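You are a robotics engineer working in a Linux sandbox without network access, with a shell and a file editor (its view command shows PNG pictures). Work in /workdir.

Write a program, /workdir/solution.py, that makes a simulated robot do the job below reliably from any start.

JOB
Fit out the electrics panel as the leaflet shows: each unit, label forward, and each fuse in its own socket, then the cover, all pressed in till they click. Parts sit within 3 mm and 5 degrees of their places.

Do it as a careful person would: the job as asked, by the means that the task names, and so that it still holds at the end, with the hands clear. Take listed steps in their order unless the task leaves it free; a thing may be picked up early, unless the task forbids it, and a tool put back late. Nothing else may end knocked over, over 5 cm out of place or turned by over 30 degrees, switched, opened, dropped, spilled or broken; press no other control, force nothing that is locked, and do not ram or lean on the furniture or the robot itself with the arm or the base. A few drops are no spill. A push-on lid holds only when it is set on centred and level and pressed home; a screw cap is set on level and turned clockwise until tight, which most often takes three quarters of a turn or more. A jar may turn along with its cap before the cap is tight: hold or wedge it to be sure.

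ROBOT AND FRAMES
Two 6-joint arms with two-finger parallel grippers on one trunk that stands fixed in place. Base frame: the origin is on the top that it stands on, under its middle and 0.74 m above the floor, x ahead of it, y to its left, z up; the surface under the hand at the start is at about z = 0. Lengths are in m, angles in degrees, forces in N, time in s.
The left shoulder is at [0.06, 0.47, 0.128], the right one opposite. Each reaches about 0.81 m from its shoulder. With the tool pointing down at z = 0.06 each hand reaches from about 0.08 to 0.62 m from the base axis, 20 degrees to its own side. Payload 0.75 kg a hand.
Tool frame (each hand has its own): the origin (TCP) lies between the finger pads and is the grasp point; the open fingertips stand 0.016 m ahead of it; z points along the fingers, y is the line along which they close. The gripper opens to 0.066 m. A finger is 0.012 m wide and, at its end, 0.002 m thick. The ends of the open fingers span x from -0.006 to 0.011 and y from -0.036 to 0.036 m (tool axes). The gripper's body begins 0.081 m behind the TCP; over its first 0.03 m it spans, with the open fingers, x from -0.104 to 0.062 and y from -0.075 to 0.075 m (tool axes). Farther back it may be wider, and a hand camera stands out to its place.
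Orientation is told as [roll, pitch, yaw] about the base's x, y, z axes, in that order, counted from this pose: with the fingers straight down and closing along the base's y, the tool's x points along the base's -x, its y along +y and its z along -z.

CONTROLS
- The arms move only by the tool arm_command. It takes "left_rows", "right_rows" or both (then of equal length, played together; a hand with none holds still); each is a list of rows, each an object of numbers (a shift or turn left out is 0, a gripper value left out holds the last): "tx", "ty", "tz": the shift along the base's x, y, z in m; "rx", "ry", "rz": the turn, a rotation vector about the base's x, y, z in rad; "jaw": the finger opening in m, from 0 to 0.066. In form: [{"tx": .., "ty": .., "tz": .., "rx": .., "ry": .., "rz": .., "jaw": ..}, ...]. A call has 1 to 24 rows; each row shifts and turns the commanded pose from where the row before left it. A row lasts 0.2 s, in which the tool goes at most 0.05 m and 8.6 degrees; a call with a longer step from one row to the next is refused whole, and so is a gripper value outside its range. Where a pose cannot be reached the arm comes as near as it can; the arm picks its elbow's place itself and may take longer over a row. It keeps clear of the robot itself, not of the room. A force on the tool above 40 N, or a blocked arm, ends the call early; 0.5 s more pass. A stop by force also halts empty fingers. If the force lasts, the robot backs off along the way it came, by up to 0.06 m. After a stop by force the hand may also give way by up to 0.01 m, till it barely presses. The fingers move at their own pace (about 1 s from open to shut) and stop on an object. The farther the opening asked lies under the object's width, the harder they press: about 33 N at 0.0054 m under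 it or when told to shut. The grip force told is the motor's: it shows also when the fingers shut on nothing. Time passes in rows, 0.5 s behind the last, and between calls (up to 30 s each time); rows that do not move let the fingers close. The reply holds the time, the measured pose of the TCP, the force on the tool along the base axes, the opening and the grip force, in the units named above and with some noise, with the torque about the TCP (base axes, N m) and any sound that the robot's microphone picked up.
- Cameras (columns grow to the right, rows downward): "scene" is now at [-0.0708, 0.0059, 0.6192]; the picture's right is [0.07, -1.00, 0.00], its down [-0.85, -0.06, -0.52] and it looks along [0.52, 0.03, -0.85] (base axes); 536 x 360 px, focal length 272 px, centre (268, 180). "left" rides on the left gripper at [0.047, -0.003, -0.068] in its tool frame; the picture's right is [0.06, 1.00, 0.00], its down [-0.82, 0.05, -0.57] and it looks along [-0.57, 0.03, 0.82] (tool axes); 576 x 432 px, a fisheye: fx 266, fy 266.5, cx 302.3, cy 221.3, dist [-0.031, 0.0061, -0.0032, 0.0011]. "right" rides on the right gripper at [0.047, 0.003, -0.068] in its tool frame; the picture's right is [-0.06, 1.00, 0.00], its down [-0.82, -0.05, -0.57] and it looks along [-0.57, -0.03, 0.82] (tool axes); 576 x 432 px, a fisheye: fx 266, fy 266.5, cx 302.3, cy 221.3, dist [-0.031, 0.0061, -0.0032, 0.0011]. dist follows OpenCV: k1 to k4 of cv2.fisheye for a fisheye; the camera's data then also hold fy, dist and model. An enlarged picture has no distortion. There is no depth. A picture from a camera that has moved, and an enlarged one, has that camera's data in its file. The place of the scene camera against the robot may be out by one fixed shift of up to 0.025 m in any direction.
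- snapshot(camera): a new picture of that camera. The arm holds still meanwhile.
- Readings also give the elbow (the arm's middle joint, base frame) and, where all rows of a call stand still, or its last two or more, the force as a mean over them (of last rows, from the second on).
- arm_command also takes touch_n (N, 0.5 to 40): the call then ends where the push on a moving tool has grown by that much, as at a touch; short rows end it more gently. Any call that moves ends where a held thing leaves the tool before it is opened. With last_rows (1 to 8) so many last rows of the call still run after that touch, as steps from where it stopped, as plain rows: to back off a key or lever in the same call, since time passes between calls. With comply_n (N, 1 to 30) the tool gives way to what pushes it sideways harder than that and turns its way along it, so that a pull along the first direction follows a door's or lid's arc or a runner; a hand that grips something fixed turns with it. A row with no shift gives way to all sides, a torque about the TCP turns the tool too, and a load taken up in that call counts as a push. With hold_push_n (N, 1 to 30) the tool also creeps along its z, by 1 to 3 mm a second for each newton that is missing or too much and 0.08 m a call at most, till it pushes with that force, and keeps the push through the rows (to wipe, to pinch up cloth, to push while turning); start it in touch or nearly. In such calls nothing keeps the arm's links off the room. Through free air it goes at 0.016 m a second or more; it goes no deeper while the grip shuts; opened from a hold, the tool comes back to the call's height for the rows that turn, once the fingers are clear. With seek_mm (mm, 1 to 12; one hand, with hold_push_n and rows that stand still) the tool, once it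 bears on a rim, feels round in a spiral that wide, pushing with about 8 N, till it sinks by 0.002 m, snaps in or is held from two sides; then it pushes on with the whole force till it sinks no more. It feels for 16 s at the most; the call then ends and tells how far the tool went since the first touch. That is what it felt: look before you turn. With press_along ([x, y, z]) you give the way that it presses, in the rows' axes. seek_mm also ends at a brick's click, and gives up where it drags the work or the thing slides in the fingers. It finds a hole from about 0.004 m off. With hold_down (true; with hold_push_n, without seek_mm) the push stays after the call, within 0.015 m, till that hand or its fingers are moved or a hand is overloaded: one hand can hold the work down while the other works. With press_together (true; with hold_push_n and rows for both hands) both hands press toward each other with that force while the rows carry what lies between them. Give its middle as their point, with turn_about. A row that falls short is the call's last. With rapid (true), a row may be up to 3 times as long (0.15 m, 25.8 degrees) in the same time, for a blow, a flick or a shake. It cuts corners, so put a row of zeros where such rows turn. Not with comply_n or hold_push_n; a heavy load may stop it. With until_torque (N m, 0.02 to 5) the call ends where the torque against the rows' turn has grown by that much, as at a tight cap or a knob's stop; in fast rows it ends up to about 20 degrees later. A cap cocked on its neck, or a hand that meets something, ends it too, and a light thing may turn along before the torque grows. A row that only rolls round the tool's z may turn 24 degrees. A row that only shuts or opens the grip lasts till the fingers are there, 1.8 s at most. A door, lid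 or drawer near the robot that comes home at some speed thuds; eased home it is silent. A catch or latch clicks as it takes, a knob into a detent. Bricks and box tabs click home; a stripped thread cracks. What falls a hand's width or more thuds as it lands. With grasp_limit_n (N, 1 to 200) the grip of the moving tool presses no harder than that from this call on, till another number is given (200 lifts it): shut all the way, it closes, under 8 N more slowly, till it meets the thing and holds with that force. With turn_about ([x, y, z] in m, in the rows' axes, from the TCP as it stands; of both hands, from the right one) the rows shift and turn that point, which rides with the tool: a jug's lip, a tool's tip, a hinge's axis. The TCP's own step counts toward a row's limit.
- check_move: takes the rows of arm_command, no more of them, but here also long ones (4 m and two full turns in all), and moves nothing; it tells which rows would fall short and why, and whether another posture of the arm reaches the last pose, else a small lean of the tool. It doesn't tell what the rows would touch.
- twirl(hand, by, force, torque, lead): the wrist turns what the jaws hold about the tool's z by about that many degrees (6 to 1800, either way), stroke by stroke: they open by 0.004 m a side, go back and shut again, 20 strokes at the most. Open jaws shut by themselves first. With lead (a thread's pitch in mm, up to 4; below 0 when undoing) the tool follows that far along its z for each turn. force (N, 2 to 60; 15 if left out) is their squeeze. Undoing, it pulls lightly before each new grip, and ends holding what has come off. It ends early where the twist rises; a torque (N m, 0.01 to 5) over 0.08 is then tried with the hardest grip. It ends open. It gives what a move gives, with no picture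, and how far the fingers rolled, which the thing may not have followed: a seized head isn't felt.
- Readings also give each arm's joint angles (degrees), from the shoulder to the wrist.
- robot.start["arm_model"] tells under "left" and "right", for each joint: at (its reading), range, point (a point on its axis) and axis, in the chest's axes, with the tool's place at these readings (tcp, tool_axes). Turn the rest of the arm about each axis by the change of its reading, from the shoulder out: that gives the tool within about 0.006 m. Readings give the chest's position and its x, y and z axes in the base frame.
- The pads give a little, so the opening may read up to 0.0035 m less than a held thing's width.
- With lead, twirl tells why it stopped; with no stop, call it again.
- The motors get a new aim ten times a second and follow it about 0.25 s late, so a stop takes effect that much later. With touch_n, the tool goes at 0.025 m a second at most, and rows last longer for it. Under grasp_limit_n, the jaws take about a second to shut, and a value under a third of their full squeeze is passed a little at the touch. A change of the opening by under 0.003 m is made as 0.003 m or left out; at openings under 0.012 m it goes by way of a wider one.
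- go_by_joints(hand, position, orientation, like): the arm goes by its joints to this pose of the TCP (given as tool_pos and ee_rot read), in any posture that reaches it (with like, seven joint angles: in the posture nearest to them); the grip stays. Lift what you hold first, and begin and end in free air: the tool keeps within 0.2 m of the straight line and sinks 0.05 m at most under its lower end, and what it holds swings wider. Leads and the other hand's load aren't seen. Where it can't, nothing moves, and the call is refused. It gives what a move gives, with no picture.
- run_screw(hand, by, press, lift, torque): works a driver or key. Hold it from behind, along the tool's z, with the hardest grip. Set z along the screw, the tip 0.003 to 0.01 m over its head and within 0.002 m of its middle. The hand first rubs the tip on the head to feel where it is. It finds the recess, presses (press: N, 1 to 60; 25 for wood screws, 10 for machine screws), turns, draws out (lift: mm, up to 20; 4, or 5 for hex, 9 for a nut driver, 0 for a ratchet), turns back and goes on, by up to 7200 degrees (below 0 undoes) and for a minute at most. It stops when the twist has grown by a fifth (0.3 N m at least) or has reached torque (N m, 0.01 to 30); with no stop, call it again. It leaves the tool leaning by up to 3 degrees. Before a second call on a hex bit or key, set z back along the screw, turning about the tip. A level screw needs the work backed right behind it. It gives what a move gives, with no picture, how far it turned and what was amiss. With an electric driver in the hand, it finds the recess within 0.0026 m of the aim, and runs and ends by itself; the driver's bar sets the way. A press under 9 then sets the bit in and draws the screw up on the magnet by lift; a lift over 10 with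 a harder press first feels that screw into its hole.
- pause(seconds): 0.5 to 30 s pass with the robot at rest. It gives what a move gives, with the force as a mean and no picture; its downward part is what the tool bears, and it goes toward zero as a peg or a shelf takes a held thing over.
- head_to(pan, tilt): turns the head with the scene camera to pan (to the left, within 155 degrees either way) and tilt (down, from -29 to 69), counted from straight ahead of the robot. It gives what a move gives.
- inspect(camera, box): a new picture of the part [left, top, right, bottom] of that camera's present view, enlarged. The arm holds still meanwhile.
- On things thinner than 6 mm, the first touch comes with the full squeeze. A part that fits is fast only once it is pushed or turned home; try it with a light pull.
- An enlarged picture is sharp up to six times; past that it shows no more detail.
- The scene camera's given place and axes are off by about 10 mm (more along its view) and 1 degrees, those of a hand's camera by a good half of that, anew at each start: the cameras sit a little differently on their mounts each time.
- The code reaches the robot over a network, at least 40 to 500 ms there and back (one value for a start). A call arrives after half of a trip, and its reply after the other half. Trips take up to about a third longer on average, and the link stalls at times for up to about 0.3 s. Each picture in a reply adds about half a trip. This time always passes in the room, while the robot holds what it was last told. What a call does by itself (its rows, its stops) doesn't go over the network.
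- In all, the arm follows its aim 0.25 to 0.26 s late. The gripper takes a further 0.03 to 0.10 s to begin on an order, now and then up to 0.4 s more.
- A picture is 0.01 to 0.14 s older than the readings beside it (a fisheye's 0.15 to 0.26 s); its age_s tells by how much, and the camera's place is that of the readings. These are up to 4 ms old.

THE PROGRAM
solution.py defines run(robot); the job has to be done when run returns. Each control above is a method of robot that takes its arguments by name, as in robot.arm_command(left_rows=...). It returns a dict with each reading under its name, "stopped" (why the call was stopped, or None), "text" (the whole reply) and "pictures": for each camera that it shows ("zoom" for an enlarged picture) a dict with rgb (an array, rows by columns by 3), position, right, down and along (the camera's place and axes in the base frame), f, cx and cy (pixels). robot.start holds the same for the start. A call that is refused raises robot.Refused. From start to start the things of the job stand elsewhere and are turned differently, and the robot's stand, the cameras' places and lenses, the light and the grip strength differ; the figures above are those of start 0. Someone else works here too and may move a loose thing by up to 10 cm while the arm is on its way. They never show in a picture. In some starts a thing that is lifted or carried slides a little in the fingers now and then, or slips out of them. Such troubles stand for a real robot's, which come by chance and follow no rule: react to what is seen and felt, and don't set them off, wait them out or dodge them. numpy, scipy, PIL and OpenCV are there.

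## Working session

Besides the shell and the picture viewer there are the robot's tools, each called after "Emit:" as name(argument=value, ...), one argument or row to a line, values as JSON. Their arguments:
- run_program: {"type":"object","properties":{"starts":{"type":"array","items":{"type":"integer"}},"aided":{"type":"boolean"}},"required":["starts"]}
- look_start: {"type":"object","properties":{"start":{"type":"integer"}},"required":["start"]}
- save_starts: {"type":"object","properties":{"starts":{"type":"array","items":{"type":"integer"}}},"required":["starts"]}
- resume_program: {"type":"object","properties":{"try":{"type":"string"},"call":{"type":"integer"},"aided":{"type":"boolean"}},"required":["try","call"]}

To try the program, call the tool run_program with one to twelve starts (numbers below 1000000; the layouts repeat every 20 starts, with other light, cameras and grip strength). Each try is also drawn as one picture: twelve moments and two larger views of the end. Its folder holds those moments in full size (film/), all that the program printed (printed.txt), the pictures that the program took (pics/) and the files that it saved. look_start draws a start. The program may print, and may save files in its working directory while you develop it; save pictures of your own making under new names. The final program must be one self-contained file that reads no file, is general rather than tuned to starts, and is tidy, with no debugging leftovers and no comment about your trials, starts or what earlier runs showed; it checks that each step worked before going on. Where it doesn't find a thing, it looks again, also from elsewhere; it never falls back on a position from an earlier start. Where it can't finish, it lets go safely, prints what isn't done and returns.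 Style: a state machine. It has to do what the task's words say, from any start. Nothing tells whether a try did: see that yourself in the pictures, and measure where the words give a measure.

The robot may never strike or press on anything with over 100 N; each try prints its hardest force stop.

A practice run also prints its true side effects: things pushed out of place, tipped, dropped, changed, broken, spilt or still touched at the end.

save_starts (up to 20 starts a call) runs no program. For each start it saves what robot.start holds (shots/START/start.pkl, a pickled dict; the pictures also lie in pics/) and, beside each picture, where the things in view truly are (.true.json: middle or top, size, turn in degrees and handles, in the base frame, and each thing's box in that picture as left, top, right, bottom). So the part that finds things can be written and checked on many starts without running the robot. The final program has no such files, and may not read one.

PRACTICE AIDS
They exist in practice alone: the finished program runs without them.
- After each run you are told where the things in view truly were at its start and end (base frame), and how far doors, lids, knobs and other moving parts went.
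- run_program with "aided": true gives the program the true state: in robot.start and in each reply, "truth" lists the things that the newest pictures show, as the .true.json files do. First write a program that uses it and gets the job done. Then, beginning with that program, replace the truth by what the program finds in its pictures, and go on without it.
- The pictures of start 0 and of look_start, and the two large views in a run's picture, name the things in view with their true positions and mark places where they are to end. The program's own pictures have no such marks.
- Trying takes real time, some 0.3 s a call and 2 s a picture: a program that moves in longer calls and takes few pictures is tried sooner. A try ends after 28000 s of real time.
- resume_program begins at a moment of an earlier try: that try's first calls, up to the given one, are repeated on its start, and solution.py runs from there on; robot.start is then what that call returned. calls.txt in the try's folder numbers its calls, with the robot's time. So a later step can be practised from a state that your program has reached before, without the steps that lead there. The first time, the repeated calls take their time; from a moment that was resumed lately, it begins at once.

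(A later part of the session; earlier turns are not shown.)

```bash
cd /workdir; cat src/i_job.py
```

```text
# ---------------------------------------------------------------- the job

State = enum.Enum("State", "SET_UP CHOOSE FIND SEARCH PICK DRAG INSPECT HAND_OVER INSERT CHECK PRESS PUT_DOWN RECOVER FINISH DONE")
SURE, LIKELY = 1.05, 0.65
ATTEMPTS, ATTEMPTS_IN_HAND = 8, 4
FINGERTIP = np.array([3.5, 0, 16]) * MM


class Job:
    """The state machine. Each state is a method of the same name that returns the next state."""

    def __init__(self, robot):
        self.rig, self.room = Rig(robot), []
        self.todo, self.fitted, self.put_off, self.part = list(PARTS), [], [], None
        self.places, self.refuted = {}, []
        self.overview, self.before = None, None
        self.holds, self.failed = [], []
        self.attempts, self.attempts_in_hand, self.presses = 0, 0, 0
        self.calibrated, self.key_known, self.in_socket, self.home = False, False, False, False

    def run(self, state=State.SET_UP):
        while state is not State.DONE:
            note_state(self, state)
            try:
                state = getattr(self, state.name.lower())()
            except (Trouble, self.rig.robot.Refused) as trouble:
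                print(f"{state.name.lower()}: {trouble}")
                note("TROUBLE", trouble)
                self.attempts += 1
                self.attempts_in_hand += 1
                state = State.RECOVER if self.attempts < 2 * ATTEMPTS else State.DONE
        missing = [part.name for part in PARTS if part not in self.fitted]
        print("Not done: " + ", ".join(missing) if missing else "All parts are in.")

    # ---- what is where

    @property
    def holder(self):
        return next((arm for arm in self.rig.arms if arm.part), None)

    def things(self, without=None):
        """The room and the parts in it."""
        return self.room + [(part.shape, T) for part, T in self.places.items() if part is not without]

    def known(self, view, without):
        """All that may show in a view, but for one part."""
        arms = [arm.bodies()[:1] if arm is view.arm else arm.bodies() for arm in self.rig.arms]
        things = self.room + [(part.shape, T) for part, T in self.places.items() if part is not without and not part.clear]
        return things + arms[0] + arms[1]

    # ---- moving

    def travel(self, arm, q, jaw=None):
        other = self.rig.other(arm)
        for margin in (0.018, 0.008):
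            route = find_route(arm, q, self.things() + other.bodies() + other.cargo(), margin)
            if route:
                return arm.follow(route, 0.7 if arm.part else 1.0, jaw)
        raise Trouble(f"no way for the {arm.side} arm")

    def park(self, *arms):
        for arm in arms:
            if np.abs(arm.q - arm.rest).max() > 5 * DEG:
                self.travel(arm, arm.rest)

    def point_camera(self, arm, target, yaw, lean, distance):
        """Brings a hand's camera to a distance from a target. The figures are those for the left hand."""
        side = -arm.chain.sign
        T = hand_pose((0, 0, 0), yaw * side, np.multiply(lean, (side, 1)))
        T[:3, 3] = np.multiply(target, (1, side, 1)) - apply(T @ arm.told_mount, distance * unit((0, -0.28, 1)))
        self.travel(arm, np.clip(arm.posture(T), JOINT_LOW, JOINT_HIGH), OPEN)

    def show(self, arm, costs):
        """Holds the part up in free air, at the best of the poses that these costs rate. True if there is one."""
        hold = self.holds[0]._replace(grip=inv(arm.held))
        T = pose_in_air(self.part, [hold], self.things() + self.rig.other(arm).bodies(), costs)
        if T is not None:
            self.travel(arm, arm.posture(T @ hold.grip))
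        return T is not None

    def withdraw(self, arm, opening):
        """Lets go and draws the fingers back."""
        arm.set_jaw(min(opening, OPEN))
        arm.part = None
        arm.follow(arm.line(arm.tool() @ shift(z=-STANDOFF), 0.012), 0.6)
        arm.engaged = False

    def lift(self, arm):
        arm.follow(arm.line(shift(z=0.045) @ arm.tool(), 0.012), 0.5)
        arm.engaged = False

    # ---- looking

    def calibrate_arm(self, arm):
        looks = (((0, 0.03, 0.04), 0, (0, 0), 0.22), ((0, 0.02, 0.04), -80, (-15, 0), 0.17), ((-0.01, 0, 0.04), 60, (-20, -10), 0.17),
                 ((0, 0, 0.04), -20, (-25, 20), 0.2), ((-0.02, 0.2, 0.02), -100, (0, 0), 0.22))
        sightings = 0
        for look in looks:
            self.point_camera(arm, *look)
            if look is looks[0]:
                self.rig.measure_mount(arm)
            sightings += self.rig.sight(arm.enlarge(WIDE_BOX), arm.bodies()[:1])
        self.park(arm)
        if sightings < 3:
            raise Trouble(f"the {arm.side} camera doesn't find the panel")

    def zoom_on(self, part, point, guesses, cast, arm=None):
        """The best fit of a part in an enlarged picture of a point, from the scene camera or from an arm's."""
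        view = arm.look_at(point, 2.4 * part.radius) if arm else self.rig.scene_view([point])
        view.cast, known = cast, self.known(view, part)
        fit = search_part(part, view, point, known, guesses)[0]
        if np.linalg.norm(apply(fit.T, part.middle) - point) > 0.4 * part.radius:
            fit = search_part(part, view, apply(fit.T, part.middle), known, [fit.T])[0]
        fit.merit -= 0.25 * self.doubts(part, apply(fit.T, part.middle))
        note("zoom", part.name, fit.merit, apply(fit.T, part.middle) / MM)
        note_truth(part, fit.T)
        note_view("zoom", facing(view, apply(fit.T, part.middle), part.radius / 70), [(part.shape, fit.T)], known, part.clear)
        return fit

    def doubts(self, part, point):
        """How often a part was not at a place where it seemed to be."""
        return sum(other is part and np.linalg.norm(point - wrong) < part.radius for other, wrong in self.refuted)

    def try_spots(self, part, spots, cast, arm=None):
        """Fits of a part at places where it may lie, up to the first that is sure."""
        fits = []
        for point in sorted(spots, key=lambda p: self.doubts(part, p)):
            fits.append(self.zoom_on(part, point, [], cast, arm))
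            if fits[-1].merit > SURE:
                break
        return fits

    def adopt(self, part, fits):
        """Takes the best of some fits as a part's place, if it is likely."""
        best = max(fits, key=lambda fit: fit.merit, default=None)
        if best and best.merit > LIKELY:
            self.places[part] = upright(part, best.T)

    def survey(self, parts):
        """Finds loose parts with the scene camera: first where they were last seen, then wherever one may lie."""
        overview = self.overview = self.rig.scene_view(area(-0.24, 0.22, -0.38, 0.38))
        balance(overview, self.known(overview, None)[2:])
        tiles = []
        for part in parts:
            last, known = self.places.pop(part, None), self.known(overview, part)
            glances = [(search_part(part, overview, apply(T, part.middle), known, [T], count=0)[0], T)
                       for T in [last] * (last is not None) + part.stands]
            note("overview", part.name, [f.merit for f, _ in glances])
            if last is not None and part is not self.part and glances[0][0].merit > 0.75 and alike(part, glances[0][0].T, last, 0.006, 20):
                self.places[part] = last
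                continue
            fits = [self.zoom_on(part, apply(T, part.middle), [T], overview.cast) for _, T in sorted(glances, key=lambda g: -g[0].merit)[:1]]
            if all(fit.merit < SURE - 0.15 for fit in fits):
                tiles = tiles or [self.rig.scene_view(area(x, x + 0.26, y, y + 0.44)) for x in (-0.28, -0.04) for y in (-0.42, -0.02)]
                for tile in tiles:
                    tile.cast = overview.cast
                spots = hints(part, tiles, known)[:8 if part is self.part else 4]
                if part is self.part and self.before:
                    spots[1:1] = changes(part, overview, self.before, self.rig.bodies())[:3]
                    note("changes", spots[1:4])
                fits += self.try_spots(part, spots, overview.cast)
            self.adopt(part, fits)

    def look_for(self, arm, expected, resting, count=12):
        """The pose of the part near an expected one as an arm's camera sees it, or None."""
        part, point = self.part, apply(expected, self.part.middle)
        view = arm.look_at(point, 1.9 * part.radius)
        known = self.known(view, part)
        balance(view, known[2:])
        if resting:
            fit = search_part(part, view, point, known, [expected], True, count, 0.2)[0]
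            T = upright(part, nearest_twin(part, fit.T, expected))
        else:
            fit = fit_offered(part, view, expected, known)
            T = fit.T
        note("look", arm.side, fit.merit, fit.score, tw(inv(expected) @ T))
        note_truth(part, T)
        note_view("look", view, [(part.shape, T)], known, part.clear)
        return T if fit.merit > (0.55 if resting else 0.42) else None

    def look_closely(self, arm, T):
        """Brings a hand to a standoff from a pose and finds the resting part anew from there."""
        self.park(self.rig.other(arm))
        self.travel(arm, arm.posture(T @ shift(z=-STANDOFF - 0.015)), OPEN)
        seen = self.look_for(arm, self.places[self.part], True)
        if seen is None:
            self.refute(f"the {self.part.name} isn't where it seemed to be")
        self.places[self.part] = seen
        return seen

    def refute(self, reason):
        """Gives up the place where the part seemed to lie."""
        self.refuted.append((self.part, apply(self.places.pop(self.part), self.part.middle)))
        raise Trouble(reason)

    def measure_hold(self, arm, thorough=False):
        """Finds anew how the part sits between the fingers."""
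        part = self.part
        if not gripping(arm.opening, self.holds[0].width):
            raise Trouble(f"the {part.name} has left the fingers")
        T = arm.tool() @ arm.held
        view = arm.look_at(apply(T, part.middle), 1.3 * part.radius)
        fit = fit_held(part, view, self.known(view, part), thorough)
        T = nearest_twin(part, fit.T, T)
        if part.keyed and fit.score > 0.3:
            turned = read_lettering(part, T, view) if part.round else read_label(part, T, view, arm.bodies()[:1])
            if turned is not None:
                T, self.key_known = turned, True
        note("hold", arm.side, fit.score, fit.merit, fit.count, arm.opening / MM, tw(inv(arm.tool()) @ T @ inv(arm.held)))
        note_truth(part, T)
        note_view("hold", view, [(part.shape, T), arm.bodies()[0]], (), part.clear)
        arm.held = inv(arm.tool()) @ T

    def read_key(self, arm):
        """Shows a unit's plug to the scene camera to see which way its key and label point."""
        part, eye = self.part, self.rig.scene_pose[:3, 3]
        towards = np.einsum("nji,nj->ni", air()[:, :3, :3], unit(eye - air()[:, :3, 3]))
        costs = np.where(towards[:, 2] < -0.5, 6 * (1 + towards[:, 2]), np.inf)
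        hand = Shape(fingers(arm.opening).solids + PALM.solids)
        for corner in itertools.product((-0.012, 0.012), (-0.012, 0.012), [0.002]):
            costs[np.isfinite(hand.cast(apply(arm.held, corner), towards @ arm.held[:3, :3].T)[0])] += 4
        for _ in range(4):
            if not self.show(arm, costs):
                break
            self.measure_hold(arm)
            T = arm.tool() @ arm.held
            view = self.rig.scene_view([apply(T, part.middle)])
            known = self.known(view, part)
            fit = fit_offered(part, view, T, known)
            seen, margin = find_key(part, fit.T, view, known)
            note("show", fit.merit, margin, tw(inv(T) @ seen))
            note_truth(part, seen)
            note_view("show", facing(view, apply(T, part.middle), part.radius / 100), [(part.shape, seen)], known)
            if fit.merit > 0.42 and margin > 0.14:
                arm.held = inv(arm.tool()) @ nearest_twin(part, T, seen)
                self.key_known = True
                return
            costs[towards @ unit(apply(inv(T), eye)) > np.cos(25 * DEG)] = np.inf
        raise Trouble(f"the key of the {part.name} doesn't show")

    def sight_seat(self, arm):
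        """Where the part's seat lies by an arm's own readings, from a picture of the panel."""
        view = arm.enlarge(WIDE_BOX)
        others = [(part.shape, T) for part, T in self.places.items() if not part.clear] + arm.bodies()[:1] + arm.cargo()
        fit = place_camera([view], others, weights(3, 1), (14, 8, 4, 2))
        if fit.score < 0.55:
            fit = max(fit, locate(view, others), key=lambda f: f.score)
        note("seat", fit.score, fit.count, tw(inv(self.part.seat) @ view.T @ inv(fit.T) @ self.part.seat))
        if fit.score < 0.42:
            raise Trouble("the panel doesn't show")
        return view.T @ inv(fit.T) @ self.part.seat

    # ---- handling

    def plan(self):
        """Chooses the holds for the part, from where it lies or is held. True if there are any."""
        part, arm = self.part, self.holder
        options = []
        if not arm:
            self.places[part] = shift(z=-clearance((part.shape, self.places[part]), FIXTURES, 0)) @ self.places[part]
        for twin in part.twins[:1] if part.keyed else part.twins:
            place = arm.tool() @ arm.held @ twin if arm else self.places[part] @ twin
            present = arm and Hold(arm, inv(arm.held @ twin), self.holds[0].width)
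            cost, holds = plan_holds(self.rig, part, place, present, self.things(part), self.failed)
            options.append((cost + gap(place, part.seat)[1] / 120, holds, twin))
        _, holds, twin = min(options, key=lambda option: option[0])
        if not holds:
            return False
        self.holds = holds
        if arm:
            arm.held = arm.held @ twin
        else:
            self.places[part] = self.places[part] @ twin
        return True

    def fingertip_pose(self, point, way):
        """The arm and the pose that suit best to set the shut fingertips on a point and move them by a way."""
        poses = np.array([hand_pose(point, yaw, lean) @ shift(*-FINGERTIP)
                          for yaw in range(0, 360, 15) for lean in ((0, 0), (15, 0), (-15, 0), (0, 15), (0, -15))])
        options = []
        for arm in self.rig.arms:
            costs = reach_costs(arm, [poses, poses @ shift(z=-STANDOFF), shift(*way) @ poses], 15) + lean_costs(poses, 25, 50)
            costs += np.abs(arm.posture(poses) - arm.q).mean(1)
            options += [(cost + max(crowding(arm, P, [0], self.things(self.part)) for P in (T, shift(*way) @ T)), arm, T)
                        for cost, T in zip(costs, poses) if cost < costs.min() + 3]
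        cost, arm, T = min(options, key=lambda option: option[0], default=(np.inf, None, None))
        return (arm, T) if np.isfinite(cost) else (None, None)

    def grasp(self, hold, T, resting):
        """From the standoff, brings a hand onto the part at T and shuts it. Gives the part's pose in the hand."""
        arm, grip, width = hold
        self.failed.append(hold)
        arm.engaged = True
        arm.follow(arm.line(T @ grip @ shift(z=-0.032)), jaw=max(wide_enough(width), 0.04))
        seen = self.look_for(arm, T, resting, 0)
        if seen is None or not alike(self.part, seen, T, 0.008, 12):
            raise Trouble(f"the {self.part.name} isn't where it was")
        if gap(arm.tool(), seen @ grip)[1] > 1.5:
            arm.follow(arm.line(seen @ grip @ shift(z=-0.026)))
        sweep = [(fingers(opening), seen @ grip) for opening in (width, wide_enough(width))]
        arm.set_jaw(just_free(width) if room_for(sweep, self.things(self.part), 0.003) < 0.003 else wide_enough(width))
        flat = resting and self.part.stands and abs(seen[2, 1]) > 0.9
        if arm.creep(CONTACT, apply(seen @ grip, CONTACT) - 0.002 * EZ * bool(flat)) > 0.004:
            raise Trouble(f"something is in the way of the {arm.side} hand")
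        arm.relax()
        arm.set_jaw(0)
        note("grasp", arm.side, arm.opening / MM, width / MM, tw(inv(seen @ grip) @ arm.tool()))
        if not gripping(arm.opening, width):
            raise Trouble(f"the fingers missed the {self.part.name}")
        self.failed.pop()
        held = inv(arm.tool()) @ seen
        return shift(y=-apply(held, apply(grip, CONTACT))[1]) @ held

    def align(self, arm):
        """Brings the part to just over its socket. Gives its seat by the arm's readings, or None if the part has slid."""
        part, planned = self.part, arm.held
        self.travel(arm, arm.posture(part.seat @ shift(z=part.travel + HOVER) @ inv(arm.held)))
        for height in (0.01, 0.018, 0.01, None):
            self.measure_hold(arm)
            if not alike(part, arm.held, planned, 0.005, 6):
                return None
            seat = self.sight_seat(arm)
            note("align", tw(inv(seat) @ arm.tool() @ arm.held))
            distance, turned = gap(arm.tool() @ arm.held, seat @ shift(z=part.travel))
            if height is None or (distance < 0.023 and turned < 1.3):
                return seat
            arm.follow(arm.line(seat @ shift(z=part.travel + height) @ inv(arm.held)), 0.6)

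    # ---- states

    def set_up(self):
        rig = self.rig
        for arm in rig.arms:
            arm.follow([arm.rest])
        if not any(rig.find_station(tilt) for tilt in (50, 56, 44)):
            raise Trouble("the panel isn't in sight")
        self.room = FIXTURES + [(LEAFLET, find_leaflet(rig.scene))] + [(shape, rig.base) for shape in TRUNK]
        note("leaflet", tw(self.room[-4][1]))
        for arm in rig.arms:
            self.calibrate_arm(arm)
        self.room[-len(TRUNK):] = [(shape, rig.base) for shape in TRUNK]
        self.calibrated = True
        return State.CHOOSE

    def choose(self):
        if self.part and self.part not in self.fitted + self.put_off:
            self.put_off.append(self.part)
            self.todo.insert(max(len(self.todo) - 1, 0), self.part)
        if not self.todo or (self.todo[0].clear and any(part.stands and part not in self.fitted for part in PARTS)):
            return State.FINISH
        self.part, self.attempts, self.failed, self.in_socket = self.todo.pop(0), 0, [], False
        return State.FIND

    def find(self):
        self.park(*self.rig.arms)
        self.survey([self.part] + self.todo)
        return State.PICK if self.part in self.places else State.SEARCH

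    def search(self):
        """Looks over the whole station with the hands' cameras."""
        fits = []
        for arm in self.rig.arms:
            for target, yaw in (((-0.08, 0.1, 0), -60), ((0.09, 0.1, 0), -60), ((0.06, 0.3, 0), -30), ((-0.1, 0.3, 0), -60)):
                if all(fit.merit < SURE for fit in fits):
                    self.point_camera(arm, target, yaw, (0, 0), 0.27)
                    view = arm.enlarge(WIDE_BOX)
                    balance(view, self.known(view, self.part)[2:])
                    fits += self.try_spots(self.part, hints(self.part, [view], self.known(view, self.part))[:3], view.cast, arm)
            self.park(arm)
        self.adopt(self.part, fits)
        if self.part not in self.places:
            self.attempts += ATTEMPTS // 3
            raise Trouble(f"the {self.part.name} isn't in sight")
        return State.PICK

    def pick(self):
        part = self.part
        for _ in range(3):
            if not self.plan():
                return State.DRAG
            arm, grip, _ = self.holds[0]
            expected = self.places[part]
            if alike(part, self.look_closely(arm, expected @ grip), expected, 0.008, 8):
                break
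        arm.held = self.grasp(self.holds[0], self.places[part], True)
        arm.part, self.key_known, self.attempts_in_hand = part, not part.keyed, 0
        self.refuted, self.before = [], self.overview
        del self.places[part]
        self.lift(arm)
        return State.INSPECT

    def drag(self):
        """Slides a part that can't be taken where it lies to a freer spot, with the shut fingertips on its top."""
        part, place, obstacles = self.part, self.places[self.part], self.things(self.part)
        ways = ways_out(part, place, obstacles)
        way = next((way for way in ways[:8] if plan_holds(self.rig, part, shift(*way) @ place, None, obstacles, [])[1]), ways[0])
        arm, T = self.fingertip_pose(top_of(part, place), way)
        if not arm:
            self.refute(f"the {part.name} is out of reach")
        top = top_of(part, self.look_closely(arm, T))
        note("drag", arm.side, top / MM, way / MM)
        arm.set_jaw(0)
        arm.engaged = True
        arm.follow(arm.line(pose(T[:3, :3], top + 0.014 * EZ) @ shift(*-FINGERTIP)), 0.6)
        arm.creep(FINGERTIP, top - 0.001 * EZ)
        arm.wipe(way)
        note("   dragged", (apply(arm.tool(), FINGERTIP) - top) / MM, arm.force)
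        self.withdraw(arm, 0)
        self.attempts += 1
        return State.RECOVER

    def inspect(self):
        arm = self.holder
        self.park(self.rig.other(arm))
        if self.attempts_in_hand:
            self.show(arm, 3 * (1 - air()[:, 2, 2]))
        self.measure_hold(arm, self.attempts_in_hand > 0)
        if not self.key_known:
            self.read_key(arm)
        if not self.plan():
            raise Trouble(f"no way to bring the {self.part.name} to its socket")
        return State.INSERT if len(self.holds) == 1 else State.HAND_OVER

    def hand_over(self):
        part, (giver, grip, width), hold = self.part, *self.holds[:2]
        taker = hold.arm
        self.park(taker)
        meeting = pose_in_air(part, self.holds[:2], self.things())
        if meeting is None:
            raise Trouble("the hands can't meet")
        self.travel(giver, giver.posture(meeting @ grip))
        self.measure_hold(giver)
        if not alike(part, giver.held, inv(grip), 0.003, 5):
            self.attempts += 1
            return State.INSPECT if self.attempts < ATTEMPTS else State.RECOVER
        expected = giver.tool() @ giver.held
        self.travel(taker, taker.posture(expected @ hold.grip @ shift(z=-STANDOFF - 0.015)), OPEN)
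        seen = self.look_for(taker, expected, False)
        if seen is None:
            self.failed.append(hold)
            raise Trouble(f"the {taker.side} camera doesn't find the {part.name}")
        taker.held = self.grasp(hold, seen, False)
        taker.part, taker.engaged, giver.part, giver.engaged = part, False, None, True
        self.holds = self.holds[1:]
        self.withdraw(giver, width + 0.02)
        self.park(giver)
        return State.INSPECT

    def insert(self):
        part, arm, width = self.part, self.holder, self.holds[0].width
        self.park(self.rig.other(arm))
        seat = self.align(arm)
        if seat is None:
            raise Trouble(f"the {part.name} has slid in the fingers")
        self.rig.clicked, self.presses, arm.engaged = False, 0, True
        foot = arm.held[:3, 3]

        def height():
            return apply(arm.tool(), foot)[2] - seat[2, 3]

        if arm.creep(foot, apply(seat, EZ * (part.travel + 0.002))) > 0.007 and part.clear:
            arm.held = arm.held @ part.flip
            raise Trouble(f"the {part.name} is held up by the fuses: its closed side is down")
        if part.stands or arm.creep(foot, apply(seat, EZ * (part.travel - 0.004))) > 0.002:
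            arm.seek()
        if not self.rig.clicked and height() < part.travel - 0.001:
            arm.push(foot)
        note("   in?", self.rig.clicked, tw(inv(seat) @ arm.tool() @ arm.held))
        note_scene(self.rig, part.seat[:3, 3])
        note_truth(part, arm.tool() @ arm.held)
        aside = np.linalg.norm((apply(arm.tool(), foot) - seat[:3, 3])[:2])
        if not self.rig.clicked and (height() > 0.6 * part.travel or aside > 0.005):
            self.key_known = not part.keyed
            raise Trouble(f"the {part.name} missed its socket")
        self.in_socket, self.home, self.places[part] = True, self.rig.clicked, part.seat
        openings = [width + extra for extra in (0.02, 0.015, 0.011)
                    if clearance((fingers(width + extra), part.seat @ inv(arm.held)), self.things(part), 0.003) >= 0.003]
        self.withdraw(arm, max(openings + [just_free(width)]))
        return State.CHECK

    def check(self):
        part = self.part
        self.park(*self.rig.arms)
        view = self.rig.scene_view(np.add(area(-0.06, 0.06, -0.11, 0.11), 0.04 * EZ))
        view.T = place_camera([view], self.known(view, None)[len(FIXTURES):], weights(3, 0.3), (8, 4, 2)).T
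        known, prior = self.known(view, part), (part.seat, weights((0.5, 0.5, 8), 2))
        fit = max((fit_pose([view], part.shape, part.seat @ shift(z=z), known, prior, (6, 3, 2), 3.0, part.clear)
                   for z in np.arange(0, part.travel + 0.002, 0.003)), key=lambda fit: fit.score)
        note("check", part.name, fit.score, fit.count, tw(inv(part.seat) @ fit.T))
        note_truth(part, fit.T)
        note_view("check", view, [(part.shape, fit.T)], FIXTURES)
        distance, turned = gap(fit.T, part.seat)
        if self.home and fit.score > 0.2 and distance < 0.0025 and turned < 5:
            self.fitted.append(part)
            return State.CHOOSE
        if self.presses < 2 and turned < 10:
            return State.PRESS
        self.in_socket = False
        raise Trouble(f"the {part.name} doesn't sit right")

    def press(self):
        """Pushes a part that stands in its socket home with the shut fingertips."""
        part, top = self.part, EZ * self.part.shape.high[2]
        self.presses += 1
        arm, T = self.fingertip_pose(apply(part.seat, top), part.travel * EZ)
        if not arm:
            raise Trouble(f"no way to press the {part.name}")
        self.travel(arm, arm.posture(shift(z=part.travel + 0.015) @ T), OPEN)
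        goal = apply(self.sight_seat(arm), top)
        arm.set_jaw(0)
        self.rig.clicked, arm.engaged = False, True
        arm.creep(FINGERTIP, goal + EZ * 0.004)
        arm.push(FINGERTIP)
        note("   pressed to", (apply(arm.tool(), FINGERTIP) - goal) / MM)
        self.home = self.rig.clicked or apply(arm.tool(), FINGERTIP)[2] < goal[2] + 0.0025
        self.withdraw(arm, 0)
        return State.CHECK

    def put_down(self):
        """Lays the held part on a free spot of the board."""
        part, arm = self.part, self.holder
        obstacles, grip = self.things() + self.rig.other(arm).bodies(), inv(arm.held)
        sides = [turn(EX, 90 * k) for k in range(4)] + [turn(EY, 90), turn(EY, -90)]
        poses = np.array([shift(x, y, (BOARD_TOP + 1.5) * MM - apply(side, part.shape.corners - part.middle)[:, 2].min())
                          @ turn(EZ, yaw) @ side @ shift(*-part.middle) for side in sides for yaw in range(0, 360, 30)
                          for x in np.arange(-0.09, 0.1, 0.03) for y in np.arange(-0.25, 0.26, 0.025) if abs(y) > 0.14])
        costs = reach_costs(arm, [poses @ grip, poses @ grip @ shift(z=-STANDOFF)], 15) + lean_costs(poses @ grip, 40, 85)
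        for T in poses[np.argsort(costs)[:np.isfinite(costs).sum()]]:
            if clearance((part.shape, T), obstacles[2:], 0.015) >= 0.015 and np.isfinite(crowding(arm, T @ grip, [OPEN], obstacles)):
                self.travel(arm, arm.posture(shift(z=0.04) @ T @ grip))
                arm.engaged = True
                arm.creep(apply(arm.held, part.middle), apply(T, part.middle), 0.002)
                arm.relax()
                self.places[part] = T
                break
        else:
            self.park(self.rig.other(arm))
            self.travel(arm, arm.posture(hand_pose((-0.05, -0.22 * arm.chain.sign, 0.09))))
        self.withdraw(arm, wide_enough(self.holds[0].width))
        return State.RECOVER

    def recover(self):
        """Gets the hands clear, and takes up the work at the step that suits how things stand."""
        if self.holder and (self.holder.engaged and self.rig.clicked and gap(self.holder.cargo()[0][1], self.part.seat)[0] < 0.008):
            self.in_socket, self.home, self.places[self.part] = True, True, self.part.seat
        for arm in sorted(self.rig.arms, key=lambda arm: bool(arm.part)):
            if arm.part and (self.in_socket or not gripping(arm.opening, self.holds[0].width)):
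                arm.part = None
            if arm.engaged:
                arm.relax()
                self.lift(arm) if arm.part else self.withdraw(arm, max(arm.opening + 0.01, 0.013))
        if not self.calibrated:
            return State.SET_UP if self.attempts < 3 else State.DONE
        if self.holder:
            return State.INSPECT if self.attempts < ATTEMPTS and self.attempts_in_hand < ATTEMPTS_IN_HAND else State.PUT_DOWN
        if self.attempts >= ATTEMPTS or self.part in self.fitted:
            return State.CHOOSE
        return State.CHECK if self.in_socket else State.FIND

    def finish(self):
        self.park(*self.rig.arms)
        return State.DONE


def run(robot):
    Job(robot).run()
```

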